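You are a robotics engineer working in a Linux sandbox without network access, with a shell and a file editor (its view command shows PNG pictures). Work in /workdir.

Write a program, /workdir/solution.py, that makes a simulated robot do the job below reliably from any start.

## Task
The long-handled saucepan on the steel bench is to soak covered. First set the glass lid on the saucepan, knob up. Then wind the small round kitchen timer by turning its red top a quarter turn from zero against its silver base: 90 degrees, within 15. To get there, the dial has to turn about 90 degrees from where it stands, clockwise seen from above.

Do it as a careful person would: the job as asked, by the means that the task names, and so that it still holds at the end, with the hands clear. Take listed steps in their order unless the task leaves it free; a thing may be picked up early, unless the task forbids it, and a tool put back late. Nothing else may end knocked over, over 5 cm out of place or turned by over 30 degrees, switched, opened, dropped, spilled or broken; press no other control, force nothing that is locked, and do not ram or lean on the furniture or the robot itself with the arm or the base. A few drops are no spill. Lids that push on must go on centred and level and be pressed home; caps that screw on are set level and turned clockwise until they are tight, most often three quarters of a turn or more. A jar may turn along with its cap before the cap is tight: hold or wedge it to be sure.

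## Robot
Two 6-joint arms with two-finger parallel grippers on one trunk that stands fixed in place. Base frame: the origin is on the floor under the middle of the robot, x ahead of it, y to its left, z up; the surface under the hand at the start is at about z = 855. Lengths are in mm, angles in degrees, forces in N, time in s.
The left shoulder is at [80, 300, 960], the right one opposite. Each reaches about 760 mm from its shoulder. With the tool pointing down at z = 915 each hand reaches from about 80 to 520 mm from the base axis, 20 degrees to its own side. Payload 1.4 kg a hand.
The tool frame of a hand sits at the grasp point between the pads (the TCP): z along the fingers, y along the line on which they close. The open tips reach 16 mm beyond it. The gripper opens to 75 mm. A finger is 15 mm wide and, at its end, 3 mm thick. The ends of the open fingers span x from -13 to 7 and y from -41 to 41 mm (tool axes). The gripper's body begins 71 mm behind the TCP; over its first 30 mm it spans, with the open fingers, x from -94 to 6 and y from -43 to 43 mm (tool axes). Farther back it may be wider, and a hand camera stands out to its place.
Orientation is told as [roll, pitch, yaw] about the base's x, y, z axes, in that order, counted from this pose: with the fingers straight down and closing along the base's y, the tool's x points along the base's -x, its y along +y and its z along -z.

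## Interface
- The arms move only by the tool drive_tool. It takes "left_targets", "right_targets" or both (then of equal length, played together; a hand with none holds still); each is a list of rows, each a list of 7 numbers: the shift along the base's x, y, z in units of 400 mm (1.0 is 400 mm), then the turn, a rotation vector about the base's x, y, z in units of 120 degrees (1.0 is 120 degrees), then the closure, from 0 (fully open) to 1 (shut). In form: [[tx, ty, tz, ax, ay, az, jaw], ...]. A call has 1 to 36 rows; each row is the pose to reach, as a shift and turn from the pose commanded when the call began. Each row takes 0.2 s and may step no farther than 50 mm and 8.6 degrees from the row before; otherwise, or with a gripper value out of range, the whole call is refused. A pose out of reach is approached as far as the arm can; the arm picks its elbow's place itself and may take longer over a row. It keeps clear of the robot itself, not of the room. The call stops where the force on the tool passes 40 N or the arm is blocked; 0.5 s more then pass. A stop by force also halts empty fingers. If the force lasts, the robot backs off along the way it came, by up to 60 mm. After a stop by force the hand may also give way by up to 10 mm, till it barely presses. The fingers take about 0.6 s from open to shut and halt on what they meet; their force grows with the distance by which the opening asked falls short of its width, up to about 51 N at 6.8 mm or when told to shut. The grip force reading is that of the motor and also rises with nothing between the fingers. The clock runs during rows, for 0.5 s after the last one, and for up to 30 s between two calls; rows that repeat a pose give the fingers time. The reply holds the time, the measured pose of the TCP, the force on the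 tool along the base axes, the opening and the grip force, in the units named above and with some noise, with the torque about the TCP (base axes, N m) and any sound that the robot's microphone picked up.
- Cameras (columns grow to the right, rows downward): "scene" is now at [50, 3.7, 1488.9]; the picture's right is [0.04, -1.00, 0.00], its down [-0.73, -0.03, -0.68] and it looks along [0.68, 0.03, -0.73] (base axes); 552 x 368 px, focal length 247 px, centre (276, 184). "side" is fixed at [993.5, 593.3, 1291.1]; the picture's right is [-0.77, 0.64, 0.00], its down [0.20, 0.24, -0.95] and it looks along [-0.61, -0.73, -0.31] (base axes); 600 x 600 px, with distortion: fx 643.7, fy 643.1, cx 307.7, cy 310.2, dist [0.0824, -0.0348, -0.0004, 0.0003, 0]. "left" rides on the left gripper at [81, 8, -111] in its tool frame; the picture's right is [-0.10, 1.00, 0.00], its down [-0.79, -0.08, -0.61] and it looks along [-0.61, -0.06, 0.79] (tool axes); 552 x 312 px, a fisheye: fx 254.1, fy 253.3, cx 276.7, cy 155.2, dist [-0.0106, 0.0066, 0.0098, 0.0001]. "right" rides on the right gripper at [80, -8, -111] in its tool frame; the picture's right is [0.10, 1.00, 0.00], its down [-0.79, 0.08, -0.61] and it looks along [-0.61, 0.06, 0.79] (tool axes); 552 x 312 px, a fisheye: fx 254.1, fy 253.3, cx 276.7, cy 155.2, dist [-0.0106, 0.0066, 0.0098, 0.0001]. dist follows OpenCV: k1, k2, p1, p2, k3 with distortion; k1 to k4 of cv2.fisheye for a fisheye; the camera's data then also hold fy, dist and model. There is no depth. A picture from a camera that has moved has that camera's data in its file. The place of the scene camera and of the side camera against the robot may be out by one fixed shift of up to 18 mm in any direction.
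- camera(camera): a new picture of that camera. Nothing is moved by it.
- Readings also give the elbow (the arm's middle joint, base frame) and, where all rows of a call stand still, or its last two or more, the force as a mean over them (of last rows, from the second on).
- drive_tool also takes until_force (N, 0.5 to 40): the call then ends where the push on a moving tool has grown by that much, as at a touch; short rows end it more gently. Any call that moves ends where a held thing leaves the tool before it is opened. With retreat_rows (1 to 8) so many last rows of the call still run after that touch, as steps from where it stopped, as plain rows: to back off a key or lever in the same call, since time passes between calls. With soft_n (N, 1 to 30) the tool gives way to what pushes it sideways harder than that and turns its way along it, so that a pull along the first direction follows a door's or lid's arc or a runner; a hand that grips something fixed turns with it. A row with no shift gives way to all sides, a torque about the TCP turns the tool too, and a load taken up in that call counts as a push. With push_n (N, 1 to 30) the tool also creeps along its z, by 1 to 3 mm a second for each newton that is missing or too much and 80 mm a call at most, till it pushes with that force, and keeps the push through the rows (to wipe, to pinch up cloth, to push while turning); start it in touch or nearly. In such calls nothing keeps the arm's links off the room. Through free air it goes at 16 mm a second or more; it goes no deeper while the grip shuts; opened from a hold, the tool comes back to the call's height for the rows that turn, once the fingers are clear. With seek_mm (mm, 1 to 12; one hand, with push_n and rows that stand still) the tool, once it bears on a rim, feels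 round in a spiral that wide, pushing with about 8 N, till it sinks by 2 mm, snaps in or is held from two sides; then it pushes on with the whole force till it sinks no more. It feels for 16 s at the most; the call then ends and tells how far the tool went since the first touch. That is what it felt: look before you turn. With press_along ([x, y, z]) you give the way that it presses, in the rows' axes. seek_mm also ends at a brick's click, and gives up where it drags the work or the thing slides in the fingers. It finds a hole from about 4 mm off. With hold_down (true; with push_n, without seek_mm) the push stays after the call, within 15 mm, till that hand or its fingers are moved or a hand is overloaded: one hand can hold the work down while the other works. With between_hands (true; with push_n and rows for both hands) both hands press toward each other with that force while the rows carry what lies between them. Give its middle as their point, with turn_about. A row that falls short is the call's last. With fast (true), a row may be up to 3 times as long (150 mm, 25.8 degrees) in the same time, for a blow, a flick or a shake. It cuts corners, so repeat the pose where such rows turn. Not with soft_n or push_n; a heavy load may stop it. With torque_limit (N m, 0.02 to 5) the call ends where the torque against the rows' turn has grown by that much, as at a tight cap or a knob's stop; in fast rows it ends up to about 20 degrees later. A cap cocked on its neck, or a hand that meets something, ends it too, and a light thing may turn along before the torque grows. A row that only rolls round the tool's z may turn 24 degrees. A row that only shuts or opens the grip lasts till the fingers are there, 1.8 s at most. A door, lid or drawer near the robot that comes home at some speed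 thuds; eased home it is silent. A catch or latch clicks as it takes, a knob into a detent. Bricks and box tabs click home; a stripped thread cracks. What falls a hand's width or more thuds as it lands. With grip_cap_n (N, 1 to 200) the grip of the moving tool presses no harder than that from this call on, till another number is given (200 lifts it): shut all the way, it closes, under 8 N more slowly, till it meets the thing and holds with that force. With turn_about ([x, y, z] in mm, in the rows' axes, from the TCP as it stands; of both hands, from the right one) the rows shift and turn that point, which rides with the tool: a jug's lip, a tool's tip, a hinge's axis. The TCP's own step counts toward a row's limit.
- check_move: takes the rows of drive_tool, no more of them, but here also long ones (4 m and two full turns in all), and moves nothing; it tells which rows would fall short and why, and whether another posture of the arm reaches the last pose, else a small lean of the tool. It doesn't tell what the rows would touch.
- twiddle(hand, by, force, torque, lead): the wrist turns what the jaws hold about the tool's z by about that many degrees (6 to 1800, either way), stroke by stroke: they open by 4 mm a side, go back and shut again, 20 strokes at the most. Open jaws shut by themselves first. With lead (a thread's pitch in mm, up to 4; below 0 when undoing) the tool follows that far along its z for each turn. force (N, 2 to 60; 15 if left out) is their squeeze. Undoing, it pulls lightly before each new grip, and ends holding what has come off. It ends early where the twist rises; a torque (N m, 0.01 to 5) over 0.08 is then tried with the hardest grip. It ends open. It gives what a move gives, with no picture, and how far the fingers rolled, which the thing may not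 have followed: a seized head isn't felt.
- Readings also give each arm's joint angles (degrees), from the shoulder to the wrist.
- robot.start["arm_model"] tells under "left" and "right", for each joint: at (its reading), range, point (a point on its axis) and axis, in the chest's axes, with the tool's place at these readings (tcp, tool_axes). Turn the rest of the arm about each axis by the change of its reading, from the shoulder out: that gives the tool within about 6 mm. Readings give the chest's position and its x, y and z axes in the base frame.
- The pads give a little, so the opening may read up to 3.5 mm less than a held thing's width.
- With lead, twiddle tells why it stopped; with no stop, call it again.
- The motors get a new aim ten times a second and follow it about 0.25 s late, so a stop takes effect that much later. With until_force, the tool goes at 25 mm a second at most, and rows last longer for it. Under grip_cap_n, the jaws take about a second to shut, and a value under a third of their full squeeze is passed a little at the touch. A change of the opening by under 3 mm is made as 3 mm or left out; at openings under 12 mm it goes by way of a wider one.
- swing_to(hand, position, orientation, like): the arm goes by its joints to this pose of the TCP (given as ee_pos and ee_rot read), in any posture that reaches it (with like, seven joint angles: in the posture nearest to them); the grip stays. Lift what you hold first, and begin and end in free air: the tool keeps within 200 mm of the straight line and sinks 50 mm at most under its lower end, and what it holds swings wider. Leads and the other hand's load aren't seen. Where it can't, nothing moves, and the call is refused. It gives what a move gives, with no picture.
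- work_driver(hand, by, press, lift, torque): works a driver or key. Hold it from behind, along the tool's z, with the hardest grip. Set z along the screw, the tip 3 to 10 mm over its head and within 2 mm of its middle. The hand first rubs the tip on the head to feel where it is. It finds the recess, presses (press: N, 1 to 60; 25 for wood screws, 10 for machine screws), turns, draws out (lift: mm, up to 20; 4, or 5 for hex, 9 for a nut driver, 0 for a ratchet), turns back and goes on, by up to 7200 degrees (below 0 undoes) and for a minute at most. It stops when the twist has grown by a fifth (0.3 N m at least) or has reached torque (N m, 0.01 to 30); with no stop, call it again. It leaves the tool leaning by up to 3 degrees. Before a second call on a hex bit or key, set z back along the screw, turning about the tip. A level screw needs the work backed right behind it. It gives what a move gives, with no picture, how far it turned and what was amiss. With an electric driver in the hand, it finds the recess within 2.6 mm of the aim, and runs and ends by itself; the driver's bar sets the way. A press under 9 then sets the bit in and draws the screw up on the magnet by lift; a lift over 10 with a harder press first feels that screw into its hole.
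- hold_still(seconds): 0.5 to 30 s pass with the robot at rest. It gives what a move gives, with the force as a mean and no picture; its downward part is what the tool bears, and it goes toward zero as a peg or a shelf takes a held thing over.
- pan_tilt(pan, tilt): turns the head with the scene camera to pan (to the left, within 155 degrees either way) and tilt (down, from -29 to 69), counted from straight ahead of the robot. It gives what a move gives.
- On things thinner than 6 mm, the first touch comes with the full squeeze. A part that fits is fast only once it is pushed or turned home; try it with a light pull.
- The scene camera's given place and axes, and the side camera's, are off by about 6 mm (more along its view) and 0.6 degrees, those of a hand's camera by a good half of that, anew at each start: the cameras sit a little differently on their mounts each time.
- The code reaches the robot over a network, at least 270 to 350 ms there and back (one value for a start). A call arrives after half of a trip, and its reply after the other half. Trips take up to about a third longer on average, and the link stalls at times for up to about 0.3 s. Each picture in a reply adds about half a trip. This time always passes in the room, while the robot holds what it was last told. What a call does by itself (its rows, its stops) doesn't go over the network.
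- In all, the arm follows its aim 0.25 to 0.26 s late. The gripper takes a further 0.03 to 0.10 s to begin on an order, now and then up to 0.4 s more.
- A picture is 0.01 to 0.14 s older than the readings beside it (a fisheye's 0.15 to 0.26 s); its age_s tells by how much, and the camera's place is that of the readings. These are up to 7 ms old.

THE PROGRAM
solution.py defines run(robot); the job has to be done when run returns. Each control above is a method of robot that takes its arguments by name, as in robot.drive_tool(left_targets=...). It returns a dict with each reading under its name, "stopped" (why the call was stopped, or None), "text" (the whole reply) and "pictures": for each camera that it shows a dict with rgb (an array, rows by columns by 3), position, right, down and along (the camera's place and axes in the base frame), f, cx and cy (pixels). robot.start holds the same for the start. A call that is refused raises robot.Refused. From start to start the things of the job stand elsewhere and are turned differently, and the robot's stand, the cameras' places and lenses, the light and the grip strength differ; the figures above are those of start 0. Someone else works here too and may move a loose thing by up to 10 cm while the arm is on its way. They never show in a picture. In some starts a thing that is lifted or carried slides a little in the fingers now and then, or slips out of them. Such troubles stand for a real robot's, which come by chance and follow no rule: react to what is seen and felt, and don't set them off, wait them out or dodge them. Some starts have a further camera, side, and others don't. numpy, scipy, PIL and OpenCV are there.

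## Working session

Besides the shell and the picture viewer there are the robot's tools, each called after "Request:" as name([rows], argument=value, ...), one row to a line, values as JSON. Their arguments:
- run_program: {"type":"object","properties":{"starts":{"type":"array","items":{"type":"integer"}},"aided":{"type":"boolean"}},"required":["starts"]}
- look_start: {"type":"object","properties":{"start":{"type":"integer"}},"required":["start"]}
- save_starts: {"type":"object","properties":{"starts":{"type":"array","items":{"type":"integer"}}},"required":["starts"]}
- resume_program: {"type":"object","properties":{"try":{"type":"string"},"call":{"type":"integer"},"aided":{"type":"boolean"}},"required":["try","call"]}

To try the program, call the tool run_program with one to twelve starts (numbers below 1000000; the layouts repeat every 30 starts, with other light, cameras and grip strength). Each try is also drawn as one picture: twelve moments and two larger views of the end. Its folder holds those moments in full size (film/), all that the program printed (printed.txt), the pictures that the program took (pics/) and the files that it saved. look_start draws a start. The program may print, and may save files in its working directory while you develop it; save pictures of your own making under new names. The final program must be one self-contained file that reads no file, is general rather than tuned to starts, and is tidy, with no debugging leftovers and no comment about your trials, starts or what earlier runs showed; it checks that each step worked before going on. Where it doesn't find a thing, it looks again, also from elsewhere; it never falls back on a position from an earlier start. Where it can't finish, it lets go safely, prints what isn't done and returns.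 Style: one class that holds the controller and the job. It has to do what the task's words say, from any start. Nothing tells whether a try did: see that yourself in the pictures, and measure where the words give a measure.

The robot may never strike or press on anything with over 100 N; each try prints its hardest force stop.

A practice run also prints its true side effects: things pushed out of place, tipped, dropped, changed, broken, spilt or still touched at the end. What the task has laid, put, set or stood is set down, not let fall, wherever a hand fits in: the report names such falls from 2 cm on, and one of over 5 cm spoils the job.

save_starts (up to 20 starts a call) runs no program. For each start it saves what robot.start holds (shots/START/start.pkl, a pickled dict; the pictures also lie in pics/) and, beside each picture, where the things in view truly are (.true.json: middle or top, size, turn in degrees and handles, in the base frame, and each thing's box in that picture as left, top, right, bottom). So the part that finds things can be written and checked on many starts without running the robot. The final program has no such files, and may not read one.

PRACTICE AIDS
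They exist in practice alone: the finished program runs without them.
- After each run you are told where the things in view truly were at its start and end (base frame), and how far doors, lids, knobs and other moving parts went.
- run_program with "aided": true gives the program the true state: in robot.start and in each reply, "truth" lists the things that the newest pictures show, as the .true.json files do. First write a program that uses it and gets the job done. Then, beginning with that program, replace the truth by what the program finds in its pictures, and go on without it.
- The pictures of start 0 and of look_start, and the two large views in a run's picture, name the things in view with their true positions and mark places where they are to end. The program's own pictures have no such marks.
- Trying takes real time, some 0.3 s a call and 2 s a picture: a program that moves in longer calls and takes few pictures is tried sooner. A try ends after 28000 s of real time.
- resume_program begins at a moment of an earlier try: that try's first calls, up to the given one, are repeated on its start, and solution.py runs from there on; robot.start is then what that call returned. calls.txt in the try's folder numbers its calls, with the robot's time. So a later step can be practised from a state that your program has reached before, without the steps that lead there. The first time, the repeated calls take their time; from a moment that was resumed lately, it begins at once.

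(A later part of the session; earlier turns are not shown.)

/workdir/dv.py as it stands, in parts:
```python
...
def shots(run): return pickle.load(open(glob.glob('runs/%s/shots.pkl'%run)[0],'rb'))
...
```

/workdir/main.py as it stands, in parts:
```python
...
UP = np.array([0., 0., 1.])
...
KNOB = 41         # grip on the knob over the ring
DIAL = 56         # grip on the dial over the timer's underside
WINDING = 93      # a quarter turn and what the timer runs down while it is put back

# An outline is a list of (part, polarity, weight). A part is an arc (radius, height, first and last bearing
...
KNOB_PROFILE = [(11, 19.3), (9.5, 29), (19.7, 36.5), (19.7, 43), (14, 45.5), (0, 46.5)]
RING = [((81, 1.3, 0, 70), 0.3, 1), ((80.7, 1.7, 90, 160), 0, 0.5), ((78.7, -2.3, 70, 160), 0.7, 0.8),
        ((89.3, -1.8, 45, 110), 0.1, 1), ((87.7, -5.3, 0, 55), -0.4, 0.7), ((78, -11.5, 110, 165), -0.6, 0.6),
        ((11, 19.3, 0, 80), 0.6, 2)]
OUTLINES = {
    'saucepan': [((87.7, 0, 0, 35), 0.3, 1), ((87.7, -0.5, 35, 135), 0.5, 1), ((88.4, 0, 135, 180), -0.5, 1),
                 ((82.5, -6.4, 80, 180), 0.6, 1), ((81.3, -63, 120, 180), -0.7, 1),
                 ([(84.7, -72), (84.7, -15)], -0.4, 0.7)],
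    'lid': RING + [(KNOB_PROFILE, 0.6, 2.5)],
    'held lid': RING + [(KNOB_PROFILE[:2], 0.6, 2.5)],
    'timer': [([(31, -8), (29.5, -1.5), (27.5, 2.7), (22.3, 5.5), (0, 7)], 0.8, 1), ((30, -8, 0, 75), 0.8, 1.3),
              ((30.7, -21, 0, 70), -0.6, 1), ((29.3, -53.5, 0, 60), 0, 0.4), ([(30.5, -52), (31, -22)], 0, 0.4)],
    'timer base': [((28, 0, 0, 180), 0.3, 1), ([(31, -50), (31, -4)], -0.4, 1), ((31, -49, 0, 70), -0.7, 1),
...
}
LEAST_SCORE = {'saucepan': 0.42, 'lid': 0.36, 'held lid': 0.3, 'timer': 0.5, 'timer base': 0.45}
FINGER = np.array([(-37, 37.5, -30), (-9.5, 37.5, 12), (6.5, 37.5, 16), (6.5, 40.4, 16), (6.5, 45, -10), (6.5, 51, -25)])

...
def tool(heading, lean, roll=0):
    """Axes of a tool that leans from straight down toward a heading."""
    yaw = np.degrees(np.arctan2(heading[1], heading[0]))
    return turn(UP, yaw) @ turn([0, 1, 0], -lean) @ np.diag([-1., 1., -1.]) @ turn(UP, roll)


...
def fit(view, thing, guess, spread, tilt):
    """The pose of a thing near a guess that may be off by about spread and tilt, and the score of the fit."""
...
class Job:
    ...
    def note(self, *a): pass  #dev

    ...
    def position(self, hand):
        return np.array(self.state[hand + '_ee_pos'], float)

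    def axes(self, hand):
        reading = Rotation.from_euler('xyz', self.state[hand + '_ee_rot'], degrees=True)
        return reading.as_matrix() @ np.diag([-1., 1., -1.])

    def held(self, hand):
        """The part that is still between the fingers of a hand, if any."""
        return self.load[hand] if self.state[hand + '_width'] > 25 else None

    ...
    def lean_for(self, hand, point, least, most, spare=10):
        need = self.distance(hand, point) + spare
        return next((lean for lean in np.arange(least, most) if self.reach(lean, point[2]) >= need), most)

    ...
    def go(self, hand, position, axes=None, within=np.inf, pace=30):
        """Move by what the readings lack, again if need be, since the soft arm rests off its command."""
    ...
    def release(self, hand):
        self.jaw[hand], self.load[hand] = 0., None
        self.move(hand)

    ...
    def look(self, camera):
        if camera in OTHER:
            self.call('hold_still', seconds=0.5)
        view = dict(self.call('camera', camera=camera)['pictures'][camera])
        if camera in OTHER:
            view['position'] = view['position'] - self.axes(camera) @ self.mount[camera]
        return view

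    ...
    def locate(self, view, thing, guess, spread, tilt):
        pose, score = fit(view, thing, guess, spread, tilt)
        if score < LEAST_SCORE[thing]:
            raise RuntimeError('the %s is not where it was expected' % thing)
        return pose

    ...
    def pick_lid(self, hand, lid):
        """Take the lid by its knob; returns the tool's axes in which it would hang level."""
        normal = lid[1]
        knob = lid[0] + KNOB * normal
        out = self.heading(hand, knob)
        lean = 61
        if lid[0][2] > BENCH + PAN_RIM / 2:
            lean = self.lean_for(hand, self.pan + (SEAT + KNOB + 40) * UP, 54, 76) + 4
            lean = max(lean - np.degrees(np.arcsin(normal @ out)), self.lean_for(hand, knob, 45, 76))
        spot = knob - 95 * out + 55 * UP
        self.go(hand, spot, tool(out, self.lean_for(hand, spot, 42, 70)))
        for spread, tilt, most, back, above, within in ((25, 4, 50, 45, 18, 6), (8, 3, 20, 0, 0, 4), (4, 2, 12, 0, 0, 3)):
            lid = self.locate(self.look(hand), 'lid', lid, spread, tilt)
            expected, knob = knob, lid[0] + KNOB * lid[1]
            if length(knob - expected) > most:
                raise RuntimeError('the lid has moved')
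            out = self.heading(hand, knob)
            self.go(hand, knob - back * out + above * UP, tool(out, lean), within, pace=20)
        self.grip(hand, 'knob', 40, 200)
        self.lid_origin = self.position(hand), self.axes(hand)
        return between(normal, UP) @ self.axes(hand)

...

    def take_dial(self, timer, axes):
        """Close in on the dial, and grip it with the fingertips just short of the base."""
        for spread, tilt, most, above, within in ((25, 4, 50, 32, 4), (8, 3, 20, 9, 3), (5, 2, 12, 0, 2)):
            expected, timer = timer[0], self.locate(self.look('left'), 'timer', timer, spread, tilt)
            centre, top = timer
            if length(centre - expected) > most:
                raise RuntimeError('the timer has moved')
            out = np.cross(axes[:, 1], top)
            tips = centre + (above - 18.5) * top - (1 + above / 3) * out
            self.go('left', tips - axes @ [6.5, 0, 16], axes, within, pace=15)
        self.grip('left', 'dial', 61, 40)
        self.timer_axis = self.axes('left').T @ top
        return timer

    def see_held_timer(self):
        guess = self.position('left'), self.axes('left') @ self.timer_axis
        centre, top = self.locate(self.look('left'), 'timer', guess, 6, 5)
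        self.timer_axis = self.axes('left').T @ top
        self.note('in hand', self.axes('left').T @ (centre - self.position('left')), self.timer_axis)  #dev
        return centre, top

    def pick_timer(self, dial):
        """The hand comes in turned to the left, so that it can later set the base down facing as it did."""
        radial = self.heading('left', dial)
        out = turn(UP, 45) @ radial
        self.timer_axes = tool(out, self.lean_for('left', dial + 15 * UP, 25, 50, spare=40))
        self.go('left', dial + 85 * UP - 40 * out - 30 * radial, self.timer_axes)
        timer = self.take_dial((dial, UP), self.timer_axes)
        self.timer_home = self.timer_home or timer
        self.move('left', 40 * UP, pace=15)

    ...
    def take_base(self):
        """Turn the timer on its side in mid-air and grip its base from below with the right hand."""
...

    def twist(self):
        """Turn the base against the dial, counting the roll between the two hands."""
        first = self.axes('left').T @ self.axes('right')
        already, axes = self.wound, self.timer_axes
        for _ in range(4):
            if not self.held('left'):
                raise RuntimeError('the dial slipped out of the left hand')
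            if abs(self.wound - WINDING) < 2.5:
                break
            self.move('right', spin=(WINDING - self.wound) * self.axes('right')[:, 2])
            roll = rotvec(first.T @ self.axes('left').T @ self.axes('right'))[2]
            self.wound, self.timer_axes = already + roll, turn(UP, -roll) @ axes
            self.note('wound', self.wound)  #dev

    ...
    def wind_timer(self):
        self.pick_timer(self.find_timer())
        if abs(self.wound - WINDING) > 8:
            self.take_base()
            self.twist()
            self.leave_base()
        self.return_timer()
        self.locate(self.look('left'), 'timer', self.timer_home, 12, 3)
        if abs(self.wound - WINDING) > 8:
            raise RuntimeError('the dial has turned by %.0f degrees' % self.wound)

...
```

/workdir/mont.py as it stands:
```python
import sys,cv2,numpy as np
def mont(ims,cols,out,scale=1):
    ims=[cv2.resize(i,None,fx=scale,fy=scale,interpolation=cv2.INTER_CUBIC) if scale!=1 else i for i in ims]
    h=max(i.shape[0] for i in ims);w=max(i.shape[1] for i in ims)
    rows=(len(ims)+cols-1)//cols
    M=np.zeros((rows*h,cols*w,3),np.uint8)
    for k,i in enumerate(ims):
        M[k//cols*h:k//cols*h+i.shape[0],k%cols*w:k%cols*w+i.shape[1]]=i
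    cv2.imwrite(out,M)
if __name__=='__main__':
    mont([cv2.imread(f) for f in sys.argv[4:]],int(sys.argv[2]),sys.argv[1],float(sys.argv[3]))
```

```bash
cd /workdir; sed -n 325,402p main.py; cat dv.py; cat a2.py; cat kin.py | head -60; ls
```

```text
        self.move(hand, 35 * UP + 6 * self.heading(hand, start), -3 * axes[:, 1], pace=15)
        for _ in range(8):
            if self.position(hand)[2] - start[2] > rise:
                return
            drift = level(start - self.position(hand))
            self.move(hand, 12 * UP + drift / 2, rotvec(axes @ self.axes(hand).T) / 2)
        raise RuntimeError('the load does not come up')

    def set_down(self, hand, spot, axes, give):
        """Lower the load onto a spot till the hand falls behind its command by give, and let go."""
        self.go(hand, spot + 18 * UP, axes)
        lag = 0
        for _ in range(20):
            before = self.position(hand)
            self.move(hand, level(spot - before) / 2 * (lag < 3) - 5 * UP, pace=3)
            lag += 5 + self.position(hand)[2] - before[2]
            if lag > give + 25 or (lag > give and before[2] < spot[2] + 8):
                break
        self.release(hand)
        self.move(hand, 70 * UP - 30 * unit(level(axes[:, 2])) - 25 * self.heading(hand, spot))

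    # Seeing

    def look(self, camera):
        if camera in OTHER:
            self.call('hold_still', seconds=0.5)
        view = dict(self.call('camera', camera=camera)['pictures'][camera])
        if camera in OTHER:
            view['position'] = view['position'] - self.axes(camera) @ self.mount[camera]
        return view

    def calibrate(self, hand):
        """Correct the place of a hand's camera, if its fingers show clearly."""
        error, score = mount_error(self.look(hand), self.position(hand), self.axes(hand))
        self.note('mount', hand, error, score)  #dev
        if score > 0.5:
            self.mount[hand] = self.mount[hand] + error

    def locate(self, view, thing, guess, spread, tilt):
        pose, score = fit(view, thing, guess, spread, tilt)
        if score < LEAST_SCORE[thing]:
            raise RuntimeError('the %s is not where it was expected' % thing)
        return pose

    def views(self):
        """Pictures of the bench from one viewpoint after another."""
        for pan in (0, 25, -25):
            self.call('pan_tilt', pan=pan, tilt=45)
            yield self.look('scene')
        for hand in OTHER:
            self.go(hand, np.array([380., 150. * SIDE[hand], BENCH + 330]), tool([1, -0.2 * SIDE[hand]], 5))
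            view = self.look(hand)
            self.park(hand)
            yield view

    def scan(self, view, thing, height):
        """The best fit of a thing that stands upright anywhere within reach."""
        rough = 3 if view.get('model') == 'fisheye' else 0.3
        (centre, _), score = fit(view, thing, (np.array([540., 0., BENCH + height]), UP), [130, 200, 6], rough)
        return centre, score

    def find_pan_and_lid(self):
        for view in self.views():
            pan, score = self.scan(view, 'saucepan', PAN_RIM)
            if score < 0.47:
                continue
            self.pan, self.handle = pan, handle_direction(view, pan)
            centre, score = self.scan(view, 'lid', LID_RING)
            if score > 0.42:
                return centre, UP
            lid, score = fit(view, 'lid', (pan + SEAT * UP, UP), [15, 15, 4], 5)
            if score > 0.42:
                return lid
        raise RuntimeError('the saucepan and its lid were not both found')

    def find_timer(self):
        for view in self.views():
            centre, score = self.scan(view, 'timer', DIAL)
import pickle,glob,sys,numpy as np,cv2
import main as M
from main import *
from mont import mont
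np.set_printoptions(precision=1,suppress=True,linewidth=200)
def shots(run): return pickle.load(open(glob.glob('runs/%s/shots.pkl'%run)[0],'rb'))
def pose(v,h):
    s=v['state'];return np.array(s[h+'_ee_pos']),Rotation.from_euler('xyz',s[h+'_ee_rot'],degrees=True).as_matrix()@np.diag([-1.,1,-1])
def draw(v,items=None,S=2,box=None,fingers=False,label=''):
    im=cv2.resize(np.ascontiguousarray((255*(v['rgb'][...,::-1]/255.)**.75).astype('uint8')),None,fx=S,fy=S,interpolation=cv2.INTER_CUBIC)
    cols=[(0,255,0),(255,255,0),(0,255,255),(255,0,255)];U=[]
    if items is None: items=[(f['thing'],f['pose']) for f in v['fits']]
    def dots(uv,c):
        for u in (uv+.5)*S-.5:
            if np.all(np.abs(u)<1e4): cv2.circle(im,(int(round(u[0])),int(round(u[1]))),1,c,-1)
    for k,(th,(c,a)) in enumerate(items):
        ax=frame(v,c,a);uv=project(v,trace(OUTLINES[th],ax@(v['position']-c))[0]@ax+c);U.append(uv);dots(uv,cols[k%4])
    if fingers:
        p,R=pose(v,v['cam']);line=np.array([np.interp(np.linspace(0,5,41),range(6),c) for c in FINGER.T]).T
        for m in(1,-1): dots(project(v,p+(line+[0,v['state'][v['cam']+'_width']/2-37.5,0])*[1,m,1]@R.T),(255,0,255))
        dots(project(v,p[None]),(255,255,255))
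    if box and U:
        U=np.vstack(U);m=(U.min(0)+U.max(0))/2*S;w,h=int(box[0]*S),int(box[1]*S)
        x=int(np.clip(m[0]-w/2,0,im.shape[1]-w));y=int(np.clip(m[1]-h/2,0,im.shape[0]-h));im=im[y:y+h,x:x+w]
    if v.get('model')=='fisheye': im=im[::-1,::-1]
    im=im.copy();cv2.putText(im,'%s %s k%d %s'%(label,v['cam'],v['k'],' '.join('%.2f'%f['score'] for f in v['fits'])),(5,14),0,.5,(0,255,255),1)
    return im
if __name__=='__main__':
    S=shots(sys.argv[1]);mont([draw(S[int(k)],S=1.5) for k in sys.argv[2:]],2,'v/a.png')
from dv import *
def band(v,timer,ref):
    c,top=timer;x=unit(ref-(ref@top)*top);y=np.cross(top,x)
    b=np.radians(np.arange(-60,60.1,.5))[None,:,None];z=np.arange(-9.5,-36,-.5)[:,None,None]
    P=c+30.7*(np.cos(b)*x+np.sin(b)*y)+z*top
    return cv2.remap(v['rgb'],project(v,P).astype(np.float32),None,cv2.INTER_CUBIC)
L=[]
for run in sorted(glob.glob('runs/017_*')):
    S=shots(run[5:]);H=[v for v in S if v['cam']=='left' and v['fits'] and v['fits'][0]['thing']=='timer' and v['state']['left_width']<65]
    B=[]
    for v in H[-2:]:
        p,R=pose(v,'left');t=v['fits'][0]['pose'];o=R.T@(t[0]-p);ax=R.T@t[1]
        print(run,o,'tip depth %.1f'%(-(np.array([6.5,0,16])-o)@ax),'fwd %.1f'%((np.array([6.5,0,16])-o)@np.cross([0,1,0],ax)),ax.round(2).tolist(),v['truth']['dial']['now'])
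        B.append(band(v,t,R[:,0])[...,::-1])
    L.append(np.vstack(B+[0*B[0][:6]]))
    print([l.strip() for l in open(run+'/debug.txt') if 'wound' in l or '# in [' in l])
mont(L,2,'v/a.png',3)
S=shots('017_start14');mont([draw(S[k],S=2,box=(400,260)) for k in(11,12,13)]+[draw(shots('017_start15')[22],S=2,box=(400,260))],2,'v/b.png')
import numpy as np
from scipy.spatial.transform import Rotation as Rot
from scipy.optimize import least_squares
R0=np.diag([-1.,1,-1])
def rot(axis,deg): return Rot.from_rotvec(np.radians(deg)*np.asarray(axis,float)).as_matrix()
def tool(yaw,lean,roll=0): return rot([0,0,1],yaw)@rot([0,1,0],-lean)@R0@rot([0,0,1],roll)
class Arm:
    def __init__(s,m,chest):
        k=[i for i,a in enumerate(m['axis']) if np.linalg.norm(a)>.5]
        s.k=k
        s.at=np.array(m['at'])[k]; s.rng=np.array(m['range'])[k]
        s.pt=np.array(m['point'])[k]+chest; s.ax=np.array(m['axis'])[k]
        s.ax/=np.linalg.norm(s.ax,axis=1)[:,None]
        s.tcp=np.array(m['tcp'])+chest; s.R=np.array(m['tool_axes']).T
    def fk(s,q):
        R=np.eye(3);t=np.zeros(3);pts=[];axs=[]
        for i in range(6):
            pts.append(R@s.pt[i]+t);axs.append(R@s.ax[i])
            r=rot(s.ax[i],q[i]-s.at[i])
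            t=R@(s.pt[i]-r@s.pt[i])+t;R=R@r
        return R@s.tcp+t,R@s.R,np.array(pts),np.array(axs)
    def ik(s,p,R,q0=None):
        q=np.array(s.at if q0 is None else q0,float)
        lo=s.rng[:,0].copy();hi=s.rng[:,1].copy();lo[2]=15
        for it in range(60):
            t,r,pts,axs=s.fk(q)
            e=np.r_[p-t,200*Rot.from_matrix(R@r.T).as_rotvec()]
            if np.linalg.norm(e)<.05:break
            J=np.r_[np.cross(axs,t-pts).T,200*axs.T]
            d=np.degrees(np.linalg.solve(J.T@J+25*np.eye(6),J.T@e))
            q=np.clip(q+d*min(1,15/np.abs(d).max()),lo,hi)
        return q,np.linalg.norm(e)
if __name__=='__main__':
    import pickle
    st=pickle.load(open('shots/0/start.pkl','rb'))
    a=Arm(st['arm_model']['right'],np.array([0,0,960.]))
    for z in (880,907,950,1000,1030):
        out=[]
        for th in (0,10,20,30,40,50,55,60,65,70,75,80,90):
            ok=[d for d in range(300,800,5) if a.ik(np.array([60+d,-300,z]),tool(0,th))[1]<1]
            out.append(f'{th}:{min(ok)}-{max(ok)}' if ok else f'{th}:-')
        print(z,' '.join(out))
a1.py
a2.py
aid.py
dev.py
ds.py
dv.py
ex1.py
ex2.py
ex3.py
exbase.py
exp.py
f1.py
f2.py
f3.py
g1.py
g2.py
geo.py
h1.py
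h2.py
h3.py
h4.py
hough.py
hv.py
ident.py
job.py
k2.py
kin.py
l1.py
l2.py
lg.sh
main.py
mont.py
p1.py
p2.py
pics
refine.py
runs
s1.py
s2.py
shapes.py
shots
solution.py
start0
t1.py
t2.py
t3.py
tab.py
v
vis.py
x1.py
```

```bash
cd /workdir; cat k2.py; cat > t5.py <<'E'
from dv import *
S=shots('017_start14')
M.OUTLINES['knob']=[((11, 19.3, 0, 80), 0.6, 2),(KNOB_PROFILE, 0.6, 2.5)]
for v in S:
    if v['cam']=='left' and v['fits'] and v['fits'][0]['thing']=='lid' and v['fits'][0]['guess'][0][2]>900:
        f=v['fits'][0];r=[]
        for th in('lid','held lid','knob'):
            p,s=fit(v,th,f['guess'],f['spread'],f['tilt']);r.append('%s %.2f %s'%(th,s,p[0]+KNOB*p[1]))
        g=(f['guess'][0]+[0,45,0],f['guess'][1]);r.append('false %.2f %.2f'%(fit(v,'lid',g,4,2)[1],fit(v,'knob',g,4,2)[1]))
        print(v['k'],f['spread'],*r,sep=' | ')
E
python t5.py | head -30
```

```text
import pickle,json,glob,numpy as np
from kin import Arm,tool
st=pickle.load(open('shots/0/start.pkl','rb'));a=Arm(st['arm_model']['left'],np.array([0,0,960.]))
def reach(lean,z):
    s,c=np.sin(np.radians(lean)),np.cos(np.radians(lean));return 20+np.sqrt(max(510**2-(z+240*c+43*s-960)**2,0))+240*s-43*c
for i in range(30):
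    th={}
    for f in glob.glob(f'shots/{i}/pics/*.true.json'):
        for t in json.load(open(f))['things']: th.setdefault(t['name'],t)
    T=np.array(th['kitchen timer']['centre'][:2]);P=np.array(th['saucepan']['centre'][:2])+[0,83]
    r=T-[60,300];d=np.hypot(*r);y0=np.degrees(np.arctan2(r[1],r[0]));out=[]
    for dy in(0,45,-45):
        for lean in range(15,70):
            q,e=a.ik(np.r_[T,950],tool(y0+dy,lean))
            if e<1 and q[2]>30:break
        out.append((lean,int(q[3]),int(q[4]),int(q[5])))
    lean=max(25,out[1][0],out[2][0])
    pd=P-T;print(i,T,P,'d %.0f'%d,'yaw %.0f'%y0,'pan at %.0f, %.0f deg'%(np.hypot(*pd),np.degrees(np.arctan2(pd[1],pd[0]))-y0),out,'spare %.0f'%(reach(max(out[1][0],out[2][0]),926)-d))
10 | [12, 12, 4] | lid 0.63 [668.4  53.2 975.6] | held lid 0.57 [668.7  53.2 975.2] | knob 0.81 [671.2  51.7 973.9] | false 0.04 0.14
11 | 25 | lid 0.61 [671.1  51.5 981. ] | held lid 0.56 [671.2  51.6 981.1] | knob 0.67 [672.6  50.9 980.1] | false 0.03 0.11
12 | 8 | lid 0.44 [679.4  48.1 979.5] | held lid 0.40 [679.2  48.5 979.7] | knob 0.73 [681.7  47.2 979.2] | false 0.23 0.15
13 | 4 | lid 0.32 [680.2  51.3 984.4] | held lid 0.30 [680.2  51.2 984.5] | knob 0.56 [681.3  50.5 983.5] | false 0.18 0.17
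15 | 25 | lid 0.59 [669.3  51.7 980.2] | held lid 0.57 [669.6  51.5 979.9] | knob 0.66 [674.2  49.6 977.4] | false 0.05 0.08
16 | 8 | lid 0.46 [679.2  50.3 980.1] | held lid 0.42 [678.8  50.4 980.1] | knob 0.77 [679.6  49.9 979.8] | false 0.20 0.14
17 | 4 | lid 0.33 [682.7  50.5 984.9] | held lid 0.32 [684.2  49.4 984.9] | knob 0.69 [680.5  51.4 984.3] | false 0.20 0.19
19 | 25 | lid 0.60 [669.7  52.6 980.2] | held lid 0.57 [669.5  52.4 980.2] | knob 0.68 [673.5  50.8 978.3] | false 0.07 0.14
20 | 8 | lid 0.45 [679.   51.6 979.6] | held lid 0.41 [679.3  51.4 979.5] | knob 0.77 [681.2  50.2 979.3] | false 0.22 0.14
21 | 4 | lid 0.31 [680.5  51.4 984.2] | held lid 0.32 [676.3  53.3 979.5] | knob 0.68 [680.9  51.6 983.6] | false 0.18 0.18
23 | 25 | lid 0.57 [669.5  52.3 979.9] | held lid 0.55 [669.2  52.5 980.1] | knob 0.64 [673.4  50.6 977.9] | false 0.06 0.13
24 | 8 | lid 0.46 [679.1  51.6 979.6] | held lid 0.42 [679.7  51.3 979.4] | knob 0.76 [681.   50.5 979. ] | false 0.20 0.15
25 | 4 | lid 0.30 [680.5  51.8 983.9] | held lid 0.31 [675.3  54.1 979.4] | knob 0.71 [680.2  52.1 983.2] | false 0.18 0.20
27 | 25 | lid 0.63 [669.8  52.4 979.5] | held lid 0.59 [669.8  52.4 979.5] | knob 0.68 [671.   51.9 978.9] | false 0.06 0.08
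28 | 8 | lid 0.49 [677.9  49.7 979.4] | held lid 0.46 [677.6  49.7 979.6] | knob 0.76 [679.5  48.7 978.9] | false 0.19 0.12
29 | 4 | lid 0.30 [679.8  51.9 981. ] | held lid 0.32 [680.   51.5 981.1] | knob 0.66 [680.3  51.8 982.8] | false 0.15 0.19
31 | 25 | lid 0.60 [669.6  52.2 979.3] | held lid 0.54 [669.1  52.6 979.8] | knob 0.73 [672.8  50.7 977.4] | false 0.05 0.11
32 | 8 | lid 0.40 [679.5  50.3 979.2] | held lid 0.38 [681.9  49.6 980.2] | knob 0.69 [681.8  49.2 978.8] | false 0.20 0.15
33 | 4 | lid 0.28 [681.9  50.1 985.8] | held lid 0.26 [684.5  49.2 985. ] | knob 0.58 [682.5  49.9 983.5] | false 0.17 0.26
35 | 25 | lid 0.64 [669.1  52.8 979.3] | held lid 0.60 [669.4  52.9 978.9] | knob 0.74 [672.1  51.4 977.4] | false 0.07 0.12
36 | 8 | lid 0.51 [677.6  51.5 979.9] | held lid 0.48 [677.3  51.5 979.9] | knob 0.79 [679.7  50.3 979.3] | false 0.17 0.12
37 | 4 | lid 0.31 [681.5  51.2 983.7] | held lid 0.30 [684.6  49.7 983.1] | knob 0.74 [679.   52.1 983.7] | false 0.18 0.17
39 | 25 | lid 0.63 [669.   52.6 979.6] | held lid 0.57 [668.9  52.7 979.8] | knob 0.76 [669.4  52.6 979.3] | false 0.06 0.10
40 | 8 | lid 0.44 [679.6  52.4 979.7] | held lid 0.40 [678.9  52.8 980.1] | knob 0.77 [681.4  51.5 979.5] | false 0.21 0.12
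41 | 4 | lid 0.38 [681.5  51.7 984.4] | held lid 0.34 [682.7  50.7 984.4] | knob 0.73 [679.7  52.2 984.1] | false 0.19 0.21
```

```bash
cd /workdir; cat > t5.py <<'E'
from dv import *
M.OUTLINES['knob']=[((11, 19.3, 0, 80), 0.6, 2),(KNOB_PROFILE, 0.6, 2.5)]
for run in sorted(glob.glob('runs/01[567]_*')):
  S=shots(run[5:]);n=0
  for v in S:
    if v['cam']!='scene' and v['fits'] and v['fits'][0]['thing']=='lid' and np.ndim(v['fits'][0]['spread'])==0 and v['fits'][0]['spread']<10:
        f=v['fits'][0];n+=1
        if n>2:break
        p,s=fit(v,'knob',f['guess'],f['spread'],f['tilt']);q=f['pose']
        print(run[5:],v['k'],f['spread'],'lid %.2f knob %.2f'%(f['score'],s),p[0]+KNOB*p[1]-q[0]-KNOB*q[1])
E
python t5.py; python k2.py
```

```text
015_start0 4 8 lid 0.56 knob 0.74 [ 1.8  0.5 -0.2]
015_start0 5 5 lid 0.49 knob 0.80 [ 0.2 -0.  -0.1]
015_start11 4 8 lid 0.59 knob 0.76 [ 1.1  0.4 -0.2]
015_start11 5 5 lid 0.51 knob 0.77 [-0.7 -0.2 -0. ]
015_start26 4 8 lid 0.56 knob 0.66 [ 2.   0.7 -0.2]
015_start26 5 5 lid 0.49 knob 0.63 [0.8 0.5 0.1]
017_start11 4 8 lid 0.59 knob 0.75 [ 1.4  0.3 -0.1]
017_start11 5 4 lid 0.50 knob 0.77 [-0.9 -0.2 -0.2]
017_start14 4 8 lid 0.59 knob 0.80 [ 0.5  0.1 -0.2]
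017_start14 5 4 lid 0.50 knob 0.80 [-0.2 -0.3 -0.2]
017_start15 4 8 lid 0.54 knob 0.78 [ 4.3  1.1 -0.2]
017_start15 5 4 lid 0.48 knob 0.84 [1.3 0.4 0. ]
017_start20 6 8 lid 0.59 knob 0.77 [ 3.5  1.1 -0.5]
017_start20 7 4 lid 0.56 knob 0.80 [ 0.6  0.2 -0.1]
017_start3 4 8 lid 0.61 knob 0.76 [ 0.2 -0.1 -0.1]
017_start3 5 4 lid 0.52 knob 0.73 [-0.8 -0.4 -0.5]
017_start6 4 8 lid 0.57 knob 0.66 [ 1.   0.2 -0.3]
017_start6 5 4 lid 0.45 knob 0.68 [-0.5 -0.3 -0.2]
0 [561. 158.] [630.   0.] d 521 yaw -16 pan at 172, -51 deg [(21, 73, 90, 0), (26, 75, 108, 44), (26, 74, 71, -44)] spare 35
1 [359. 213.] [580.  50.] d 311 yaw -16 pan at 275, -20 deg [(15, 54, 90, 0), (15, 59, 100, 44), (15, 59, 79, -44)] spare 194
2 [480. 186.] [630.   0.] d 435 yaw -15 pan at 239, -36 deg [(15, 63, 90, 0), (15, 69, 100, 44), (15, 69, 79, -44)] spare 71
3 [456. 228.] [580.  50.] d 402 yaw -10 pan at 217, -45 deg [(15, 59, 90, 0), (15, 64, 100, 44), (15, 64, 79, -44)] spare 103
4 [429. 177.] [630.  50.] d 389 yaw -18 pan at 238, -14 deg [(15, 58, 90, 0), (15, 63, 100, 44), (15, 63, 79, -44)] spare 117
5 [381. 161.] [630.  50.] d 350 yaw -23 pan at 273, -1 deg [(15, 55, 90, 0), (15, 60, 100, 44), (15, 60, 79, -44)] spare 156
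6 [576. 145.] [630.   0.] d 539 yaw -17 pan at 155, -53 deg [(25, 68, 90, 0), (31, 71, 112, 44), (31, 71, 67, -44)] spare 40
7 [472. 144.] [630.   0.] d 441 yaw -21 pan at 214, -22 deg [(15, 64, 90, 0), (15, 70, 100, 44), (15, 70, 79, -44)] spare 65
8 [381.  37.] [580.  50.] d 415 yaw -39 pan at 199, 43 deg [(15, 61, 90, 0), (15, 66, 100, 44), (15, 66, 79, -44)] spare 91
9 [451.  68.] [630. 100.] d 455 yaw -31 pan at 182, 41 deg [(15, 67, 90, 0), (15, 73, 100, 44), (15, 73, 79, -44)] spare 51
10 [416. 213.] [630. 100.] d 366 yaw -14 pan at 242, -14 deg [(15, 56, 90, 0), (15, 61, 100, 44), (15, 61, 79, -44)] spare 139
11 [542. 325.] [680. 100.] d 483 yaw 3 pan at 264, -61 deg [(15, 74, 90, 0), (15, 81, 100, 44), (15, 81, 79, -44)] spare 23
12 [431. 105.] [680.   0.] d 419 yaw -28 pan at 270, 5 deg [(15, 61, 90, 0), (15, 67, 100, 44), (15, 67, 79, -44)] spare 87
13 [393. 147.] [630.   0.] d 366 yaw -25 pan at 279, -7 deg [(15, 56, 90, 0), (15, 61, 100, 44), (15, 61, 79, -44)] spare 139
14 [491.  87.] [680.  50.] d 481 yaw -26 pan at 193, 15 deg [(15, 73, 90, 0), (15, 80, 100, 44), (15, 80, 79, -44)] spare 25
15 [483. -11.] [630.  50.] d 525 yaw -36 pan at 159, 59 deg [(22, 71, 90, 0), (27, 74, 109, 44), (27, 74, 70, -44)] spare 35
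16 [427. 165.] [580.  50.] d 391 yaw -20 pan at 191, -17 deg [(15, 58, 89, 0), (15, 63, 100, 44), (15, 63, 79, -44)] spare 115
17 [566. 218.] [680.   0.] d 513 yaw -9 pan at 246, -53 deg [(20, 72, 90, 0), (23, 78, 106, 44), (23, 78, 73, -44)] spare 29
18 [525. 274.] [630.  50.] d 466 yaw -3 pan at 247, -62 deg [(15, 69, 90, 0), (15, 75, 100, 44), (15, 75, 79, -44)] spare 40
19 [440. 208.] [580.  50.] d 391 yaw -14 pan at 211, -35 deg [(15, 58, 90, 0), (15, 63, 100, 44), (15, 63, 79, -44)] spare 115
20 [483.  34.] [630.  50.] d 500 yaw -32 pan at 148, 38 deg [(17, 75, 90, 0), (19, 81, 103, 44), (19, 81, 76, -44)] spare 24
21 [504. 107.] [680.   0.] d 484 yaw -23 pan at 206, -8 deg [(15, 75, 90, 0), (15, 82, 100, 44), (15, 82, 79, -44)] spare 22
22 [399.  64.] [630.   0.] d 413 yaw -35 pan at 240, 19 deg [(15, 60, 89, 0), (15, 66, 100, 44), (15, 66, 79, -44)] spare 93
23 [438. 211.] [630.  50.] d 388 yaw -13 pan at 251, -27 deg [(15, 58, 90, 0), (15, 63, 100, 44), (15, 63, 79, -44)] spare 117
24 [416. 142.] [630.   0.] d 389 yaw -24 pan at 257, -10 deg [(15, 58, 90, 0), (15, 63, 100, 44), (15, 63, 79, -44)] spare 116
25 [349. 139.] [580. 100.] d 331 yaw -29 pan at 234, 20 deg [(15, 55, 90, 0), (15, 59, 100, 44), (15, 59, 79, -44)] spare 175
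26 [577. 245.] [630. 100.] d 520 yaw -6 pan at 154, -64 deg [(21, 72, 90, 0), (26, 74, 108, 44), (26, 74, 71, -44)] spare 36
27 [422. 188.] [630.  50.] d 379 yaw -17 pan at 250, -16 deg [(15, 57, 90, 0), (15, 62, 100, 44), (15, 62, 79, -44)] spare 127
28 [407. 208.] [580.  50.] d 359 yaw -15 pan at 234, -28 deg [(15, 56, 90, 0), (15, 61, 100, 44), (15, 61, 79, -44)] spare 147
29 [350. 195.] [580.  50.] d 308 yaw -20 pan at 272, -12 deg [(15, 54, 90, 0), (15, 59, 100, 44), (15, 59, 79, -44)] spare 197
```

```bash
cd /workdir; cp main.py main_v17.py; python - <<'E'
s=open('main.py').read()
def rep(a,b):
    global s
    assert s.count(a)==1,(s.count(a),a)
    s=s.replace(a,b)
rep("""    'held lid': RING + [(KNOB_PROFILE[:2], 0.6, 2.5)],
""","""    'held lid': RING + [(KNOB_PROFILE[:2], 0.6, 2.5)],
    'knob': RING[-1:] + [(KNOB_PROFILE, 0.6, 2.5)],
""")
rep("'held lid': 0.3, 'timer'","'held lid': 0.3, 'knob': 0.4, 'timer'")
rep("""        for spread, tilt, most, back, above, within in ((25, 4, 50, 45, 18, 6), (8, 3, 20, 0, 0, 4), (4, 2, 12, 0, 0, 3)):
            lid = self.locate(self.look(hand), 'lid', lid, spread, tilt)
""","""        stages = ('lid', 25, 4, 50, 45, 18, 6), ('knob', 8, 3, 20, 0, 0, 4), ('knob', 4, 2, 12, 0, 0, 3)
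        for part, spread, tilt, most, back, above, within in stages:
            lid = self.locate(self.look(hand), part, lid, spread, tilt)
""")
rep("""DIAL = 56         # grip on the dial over the timer's underside
""","""DIAL = 56         # grip on the dial over the timer's underside
TIP_DEPTH = 16.5  # fingertips under that grip; the base begins at 22
""")
rep("""FINGER = np.array(""","""FINGERTIP = np.array([6.5, 0., 16.])
FINGER = np.array(""")
rep("""            tips = centre + (above - 18.5) * top - (1 + above / 3) * out
            self.go('left', tips - axes @ [6.5, 0, 16], axes, within, pace=15)
""","""            tips = centre + (above - TIP_DEPTH) * top - (1 + above / 3) * out
            self.go('left', tips - axes @ FINGERTIP, axes, within, pace=15)
""")
rep("""        self.timer_axes = tool(out, self.lean_for('left', dial + 15 * UP, 25, 50, spare=40))
""","""        home = self.timer_home[0] if self.timer_home else dial
        lean = max(self.lean_for('left', place + 50 * UP, 25, 50, spare=45) for place in (dial, home))
        self.timer_axes = tool(out, lean)
""")
rep("""    def twist(self):
""","""    def secure_dial(self):
        \"\"\"While the right hand has the base, grip the dial anew unless the left hand has it, and it alone.\"\"\"
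        for _ in range(3):
            centre, top = self.see_held_timer()
            depth = (centre - self.position('left') - self.axes('left') @ FINGERTIP) @ top
            self.note('depth', depth)  #dev
            if self.held('left') and abs(depth - TIP_DEPTH) < 4:
                return
            self.release('left')
            self.take_dial((centre, top), self.axes('left'), stages=1)
        raise RuntimeError('the left hand gets no clean grip on the dial')

    def twist(self):
""")
rep("""    def take_dial(self, timer, axes):
        \"\"\"Close in on the dial, and grip it with the fingertips just short of the base.\"\"\"
        for spread, tilt, most, above, within in ((25, 4, 50, 32, 4), (8, 3, 20, 9, 3), (5, 2, 12, 0, 2)):
""","""    def take_dial(self, timer, axes, stages=3):
        \"\"\"Close in on the dial, and grip it with the fingertips just short of the base.\"\"\"
        for spread, tilt, most, above, within in ((25, 4, 50, 32, 4), (8, 3, 20, 9, 3), (5, 2, 12, 0, 2))[-stages:]:
""")
rep("""        if not self.held('left'):
            self.release('left')
            top = self.axes('left') @ self.timer_axis
            self.take_dial((self.position('left'), top), self.axes('left'))
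        self.release('right')
""","""        if not self.held('left'):
            self.secure_dial()
        self.release('right')
""")
rep("""            self.take_base()
            self.twist()
""","""            self.take_base()
            self.secure_dial()
            self.twist()
""")
open('main.py','w').write(s)
E
cat main.py dev.py > solution.py; python -c "import solution"
```

```text
(no output)
```

Request:
run_program(starts=[14,15,1,8,12,29], aided=true)

```text
start 14: the program ran to its end; ended at 273 s after 169 calls; force stops 0; side effects: none; picture: runs/018_start14/film.png
truly, at the start (base frame, mm): saucepan lid middle [620.0, -170.0, 884.0], turned -90.0 degrees; saucepan middle [680.0, -33.0, 904.0], turned -90.0 degrees; dial middle [491.0, 87.0, 903.0], turned to 0.0 degrees (shut 0.0, open 355.0); kitchen timer middle [491.0, 87.0, 872.0], turned -52.0 degrees; cutlery drawer middle [614.0, -425.0, 680.0], slid to 0.0 (shut 0.0, open 400.0); utensil drawer middle [619.0, 45.0, 704.0], slid to 0.0 (shut 0.0, open 400.0); sponge middle [720.0, 580.0, 871.0]; carrot end middle [835.0, 275.0, 863.0], turned -10.0 degrees
truly, at the end (base frame, mm): saucepan lid middle [697.0, 45.0, 970.0], turned -76.0 degrees; saucepan middle [693.0, -38.0, 904.0], turned -92.0 degrees; dial middle [493.0, 94.0, 903.0], turned to 88.9 degrees (shut 0.0, open 355.0); kitchen timer middle [493.0, 94.0, 872.0], turned -52.0 degrees
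truly, parts that move: dial turns from 0 (shut) to 355 (open) degrees: 0 at the start, 0 to 91 on the way, 88.9 at the end; cutlery drawer slides from 0 (shut) to 400 (open) mm: 0 at the start, 0 to 0 on the way, 0 at the end; utensil drawer slides from 0 (shut) to 400 (open) mm: 0 at the start, 0 to 0 on the way, 0 at the end; towel drawer slides from 0 (shut) to 400 (open) mm: 0 at the start, 0 to 0 on the way, 0 at the end; sanitiser pump slides from 0 (shut) to 20 (open) mm: -0 at the start, -0 to -0 on the way, -0 at the end; dish soap pump slides from 0 (shut) to 20 (open) mm: -0 at the start, -0 to -0 on the way, -0 at the end
Done: the lid is on and the timer is wound.

start 15: the program ran to its end; ended at 221 s after 132 calls; force stops 0; side effects: none; picture: runs/018_start15/film.png
truly, at the start (base frame, mm): saucepan lid middle [570.0, -170.0, 884.0], turned -90.0 degrees; saucepan middle [630.0, -33.0, 904.0], turned -90.0 degrees; dial middle [483.0, -11.0, 903.0], turned to 0.0 degrees (shut 0.0, open 355.0); cutlery drawer middle [564.0, -425.0, 680.0], slid to 0.0 (shut 0.0, open 400.0); kitchen timer middle [483.0, -11.0, 872.0], turned -178.0 degrees; utensil drawer middle [569.0, 45.0, 704.0], slid to 0.0 (shut 0.0, open 400.0); sponge middle [670.0, 580.0, 871.0]; carrot end middle [785.0, 275.0, 863.0], turned -10.0 degrees; scouring pad middle [800.0, -190.0, 860.0], turned -90.0 degrees; steam pan middle [760.0, -510.0, 905.0], turned -90.0 degrees; carrot end middle [825.0, 260.0, 863.0], turned -90.0 degrees
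truly, at the end (base frame, mm): saucepan lid middle [635.0, 51.0, 970.0], turned -73.0 degrees; saucepan middle [633.0, -32.0, 904.0], turned -90.0 degrees; dial middle [489.0, -9.0, 903.0], turned to 83.8 degrees (shut 0.0, open 355.0); sponge middle [670.0, 580.0, 871.0]; cutlery drawer middle [564.0, -425.0, 680.0], slid to 0.0 (shut 0.0, open 400.0); kitchen timer middle [489.0, -9.0, 872.0], turned 174.0 degrees
truly, parts that move: dial turns from 0 (shut) to 355 (open) degrees: 0 at the start, 0 to 86.7 on the way, 83.8 at the end; cutlery drawer slides from 0 (shut) to 400 (open) mm: 0 at the start, 0 to 0 on the way, 0 at the end; utensil drawer slides from 0 (shut) to 400 (open) mm: 0 at the start, 0 to 0 on the way, 0 at the end; towel drawer slides from 0 (shut) to 400 (open) mm: 0 at the start, 0 to 0 on the way, 0 at the end; sanitiser pump slides from 0 (shut) to 20 (open) mm: -0 at the start, -0 to -0 on the way, -0 at the end; dish soap pump slides from 0 (shut) to 20 (open) mm: -0 at the start, -0 to -0 on the way, -0 at the end
Setback: the dial slipped out of the left hand
Done: the lid is on and the timer is wound.

start 1: the program ran to its end; ended at 218 s after 132 calls; force stops 0; side effects: none; picture: runs/018_start1/film.png
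truly, at the start (base frame, mm): saucepan lid middle [520.0, -170.0, 884.0], turned -90.0 degrees; saucepan middle [580.0, -33.0, 904.0], turned -90.0 degrees; dial middle [359.0, 213.0, 903.0], turned to 0.0 degrees (shut 0.0, open 355.0); kitchen timer middle [359.0, 213.0, 872.0], turned 37.0 degrees; cutlery drawer middle [514.0, -425.0, 680.0], slid to 0.0 (shut 0.0, open 400.0); utensil drawer middle [519.0, 45.0, 704.0], slid to 0.0 (shut 0.0, open 400.0); carrot end middle [735.0, 275.0, 863.0], turned -10.0 degrees; sponge middle [620.0, 580.0, 871.0]; scouring pad middle [750.0, -190.0, 860.0], turned -90.0 degrees; steam pan middle [710.0, -510.0, 905.0], turned -90.0 degrees; carrot end middle [800.0, 220.0, 863.0], turned -50.0 degrees
truly, at the end (base frame, mm): saucepan lid middle [589.0, 58.0, 970.0], turned -75.0 degrees; saucepan middle [586.0, -26.0, 904.0], turned -92.0 degrees; dial middle [357.0, 217.0, 903.0], turned to 89.5 degrees (shut 0.0, open 355.0); kitchen timer middle [357.0, 217.0, 872.0], turned 39.0 degrees; sponge middle [620.0, 580.0, 871.0]; cutlery drawer middle [514.0, -425.0, 680.0], slid to 0.0 (shut 0.0, open 400.0); steam pan middle [710.0, -510.0, 905.0], turned -90.0 degrees; carrot end middle [735.0, 275.0, 863.0], turned -10.0 degrees
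truly, parts that move: dial turns from 0 (shut) to 355 (open) degrees: 0 at the start, 0 to 91.6 on the way, 89.5 at the end; cutlery drawer slides from 0 (shut) to 400 (open) mm: 0 at the start, 0 to 0 on the way, 0 at the end; utensil drawer slides from 0 (shut) to 400 (open) mm: 0 at the start, 0 to 0 on the way, 0 at the end; sanitiser pump slides from 0 (shut) to 20 (open) mm: -0 at the start, -0 to -0 on the way, -0 at the end; dish soap pump slides from 0 (shut) to 20 (open) mm: -0 at the start, -0 to -0 on the way, -0 at the end
Setback: the lid has moved
Done: the lid is on and the timer is wound.

start 8: the program ran to its end; ended at 470 s after 301 calls; force stops 0; side effects: kitchen timer tipped; kitchen timer was pushed out of place; picture: runs/018_start8/film.png
truly, at the start (base frame, mm): saucepan lid middle [520.0, -170.0, 884.0], turned -90.0 degrees; saucepan middle [580.0, -33.0, 904.0], turned -90.0 degrees; dial middle [381.0, 37.0, 903.0], turned to 0.0 degrees (shut 0.0, open 355.0); kitchen timer middle [381.0, 37.0, 872.0], turned -171.0 degrees; cutlery drawer middle [514.0, -425.0, 680.0], slid to 0.0 (shut 0.0, open 400.0); utensil drawer middle [519.0, 45.0, 704.0], slid to 0.0 (shut 0.0, open 400.0); carrot end middle [735.0, 275.0, 863.0], turned -10.0 degrees; sponge middle [620.0, 580.0, 871.0]; scouring pad middle [750.0, -190.0, 860.0], turned -90.0 degrees; steam pan middle [710.0, -510.0, 905.0], turned -90.0 degrees; carrot end middle [775.0, 260.0, 863.0], turned -90.0 degrees; carrot end middle [800.0, 220.0, 863.0], turned -50.0 degrees
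truly, at the end (base frame, mm): saucepan lid middle [592.0, 60.0, 971.0], turned -28.0 degrees; saucepan middle [590.0, -25.0, 904.0], turned -91.0 degrees; dial middle [369.0, 108.0, 886.0], turned to 0.0 degrees (shut 0.0, open 355.0); kitchen timer middle [383.0, 81.0, 886.0], turned -152.0 degrees; sponge middle [620.0, 580.0, 871.0]; cutlery drawer middle [514.0, -425.0, 680.0], slid to 0.0 (shut 0.0, open 400.0); steam pan middle [710.0, -510.0, 905.0], turned -90.0 degrees; carrot end middle [735.0, 275.0, 863.0], turned -10.0 degrees
truly, parts that move: dial turns from 0 (shut) to 355 (open) degrees: 0 at the start, 0 to 0 on the way, 0 at the end; cutlery drawer slides from 0 (shut) to 400 (open) mm: 0 at the start, 0 to 0 on the way, 0 at the end; utensil drawer slides from 0 (shut) to 400 (open) mm: 0 at the start, 0 to 0 on the way, 0 at the end; towel drawer slides from 0 (shut) to 400 (open) mm: 0 at the start, 0 to 0 on the way, 0 at the end; sanitiser pump slides from 0 (shut) to 20 (open) mm: -0 at the start, -0 to -0 on the way, -0 at the end; dish soap pump slides from 0 (shut) to 20 (open) mm: -0 at the start, -0 to -0 on the way, -0 at the end
Setback: the lid has moved
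Setback: the knob slipped out of the right hand
Setback: the held lid is not where it was expected
Setback: the knob slipped out of the right hand
Setback: the dial slipped out of the left hand
Setback: the timer was not found
Setback: the timer was not found
Setback: the timer was not found
Setback: the timer was not found
Setback: the timer was not found
Setback: the timer was not found
Setback: the timer was not found
Setback: the timer was not found
Setback: the timer was not found
Setback: the timer was not found
Setback: the timer was not found
Not done: the lid is on, but the timer is not wound and back in its place.

start 12: the program ran to its end; ended at 180 s after 113 calls; force stops 0; side effects: none; picture: runs/018_start12/film.png
truly, at the start (base frame, mm): saucepan lid middle [620.0, -220.0, 884.0], turned -90.0 degrees; saucepan middle [680.0, -83.0, 904.0], turned -90.0 degrees; dial middle [431.0, 105.0, 903.0], turned to 0.0 degrees (shut 0.0, open 355.0); kitchen timer middle [431.0, 105.0, 872.0], turned 174.0 degrees; cutlery drawer middle [614.0, -475.0, 680.0], slid to 0.0 (shut 0.0, open 400.0); sponge middle [720.0, 530.0, 871.0]; utensil drawer middle [619.0, -5.0, 704.0], slid to 0.0 (shut 0.0, open 400.0); carrot end middle [835.0, 225.0, 863.0], turned -10.0 degrees
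truly, at the end (base frame, mm): saucepan lid middle [680.0, 1.0, 970.0], turned -73.0 degrees; saucepan middle [680.0, -83.0, 904.0], turned -90.0 degrees; dial middle [433.0, 110.0, 903.0], turned to 89.1 degrees (shut 0.0, open 355.0); kitchen timer middle [433.0, 110.0, 872.0], turned 175.0 degrees; sponge middle [720.0, 530.0, 871.0]
truly, parts that move: dial turns from 0 (shut) to 355 (open) degrees: 0 at the start, 0 to 91.1 on the way, 89.1 at the end; cutlery drawer slides from 0 (shut) to 400 (open) mm: 0 at the start, 0 to 0 on the way, 0 at the end; utensil drawer slides from 0 (shut) to 400 (open) mm: 0 at the start, 0 to 0 on the way, 0 at the end; towel drawer slides from 0 (shut) to 400 (open) mm: 0 at the start, 0 to 0 on the way, 0 at the end; sanitiser pump slides from 0 (shut) to 20 (open) mm: -0 at the start, -0 to -0 on the way, -0 at the end; dish soap pump slides from 0 (shut) to 20 (open) mm: -0 at the start, -0 to -0 on the way, -0 at the end
Done: the lid is on and the timer is wound.

start 29: the program ran to its end; ended at 246 s after 150 calls; force stops 0; side effects: none; picture: runs/018_start29/film.png
truly, at the start (base frame, mm): saucepan lid middle [520.0, -170.0, 884.0], turned -90.0 degrees; saucepan middle [580.0, -33.0, 904.0], turned -90.0 degrees; dial middle [350.0, 195.0, 903.0], turned to 0.0 degrees (shut 0.0, open 355.0); kitchen timer middle [350.0, 195.0, 872.0], turned 79.0 degrees; cutlery drawer middle [514.0, -425.0, 680.0], slid to 0.0 (shut 0.0, open 400.0); utensil drawer middle [519.0, 45.0, 704.0], slid to 0.0 (shut 0.0, open 400.0); carrot end middle [735.0, 275.0, 863.0], turned -10.0 degrees; sponge middle [620.0, 580.0, 871.0]; scouring pad middle [750.0, -190.0, 860.0], turned -90.0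 degrees; steam pan middle [710.0, -510.0, 905.0], turned -90.0 degrees; carrot end middle [775.0, 260.0, 863.0], turned -90.0 degrees; carrot end middle [800.0, 220.0, 863.0], turned -50.0 degrees
truly, at the end (base frame, mm): saucepan lid middle [588.0, 55.0, 970.0], turned -82.0 degrees; saucepan middle [588.0, -29.0, 904.0], turned -90.0 degrees; dial middle [344.0, 196.0, 903.0], turned to 83.4 degrees (shut 0.0, open 355.0); kitchen timer middle [344.0, 196.0, 872.0], turned 69.0 degrees; sponge middle [620.0, 580.0, 871.0]; cutlery drawer middle [514.0, -425.0, 680.0], slid to 0.0 (shut 0.0, open 400.0); steam pan middle [710.0, -510.0, 905.0], turned -90.0 degrees; carrot end middle [735.0, 275.0, 863.0], turned -10.0 degrees
truly, parts that move: dial turns from 0 (shut) to 355 (open) degrees: 0 at the start, 0 to 85.9 on the way, 83.4 at the end; cutlery drawer slides from 0 (shut) to 400 (open) mm: 0 at the start, 0 to 0 on the way, 0 at the end; utensil drawer slides from 0 (shut) to 400 (open) mm: 0 at the start, 0 to 0 on the way, 0 at the end; towel drawer slides from 0 (shut) to 400 (open) mm: 0 at the start, 0 to 0 on the way, 0 at the end; sanitiser pump slides from 0 (shut) to 20 (open) mm: -0 at the start, -0 to -0 on the way, -0 at the end; dish soap pump slides from 0 (shut) to 20 (open) mm: -0 at the start, -0 to -0 on the way, -0 at the end
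Setback: the lid has moved
Setback: the dial slipped out of the left hand
Done: the lid is on and the timer is wound.
```

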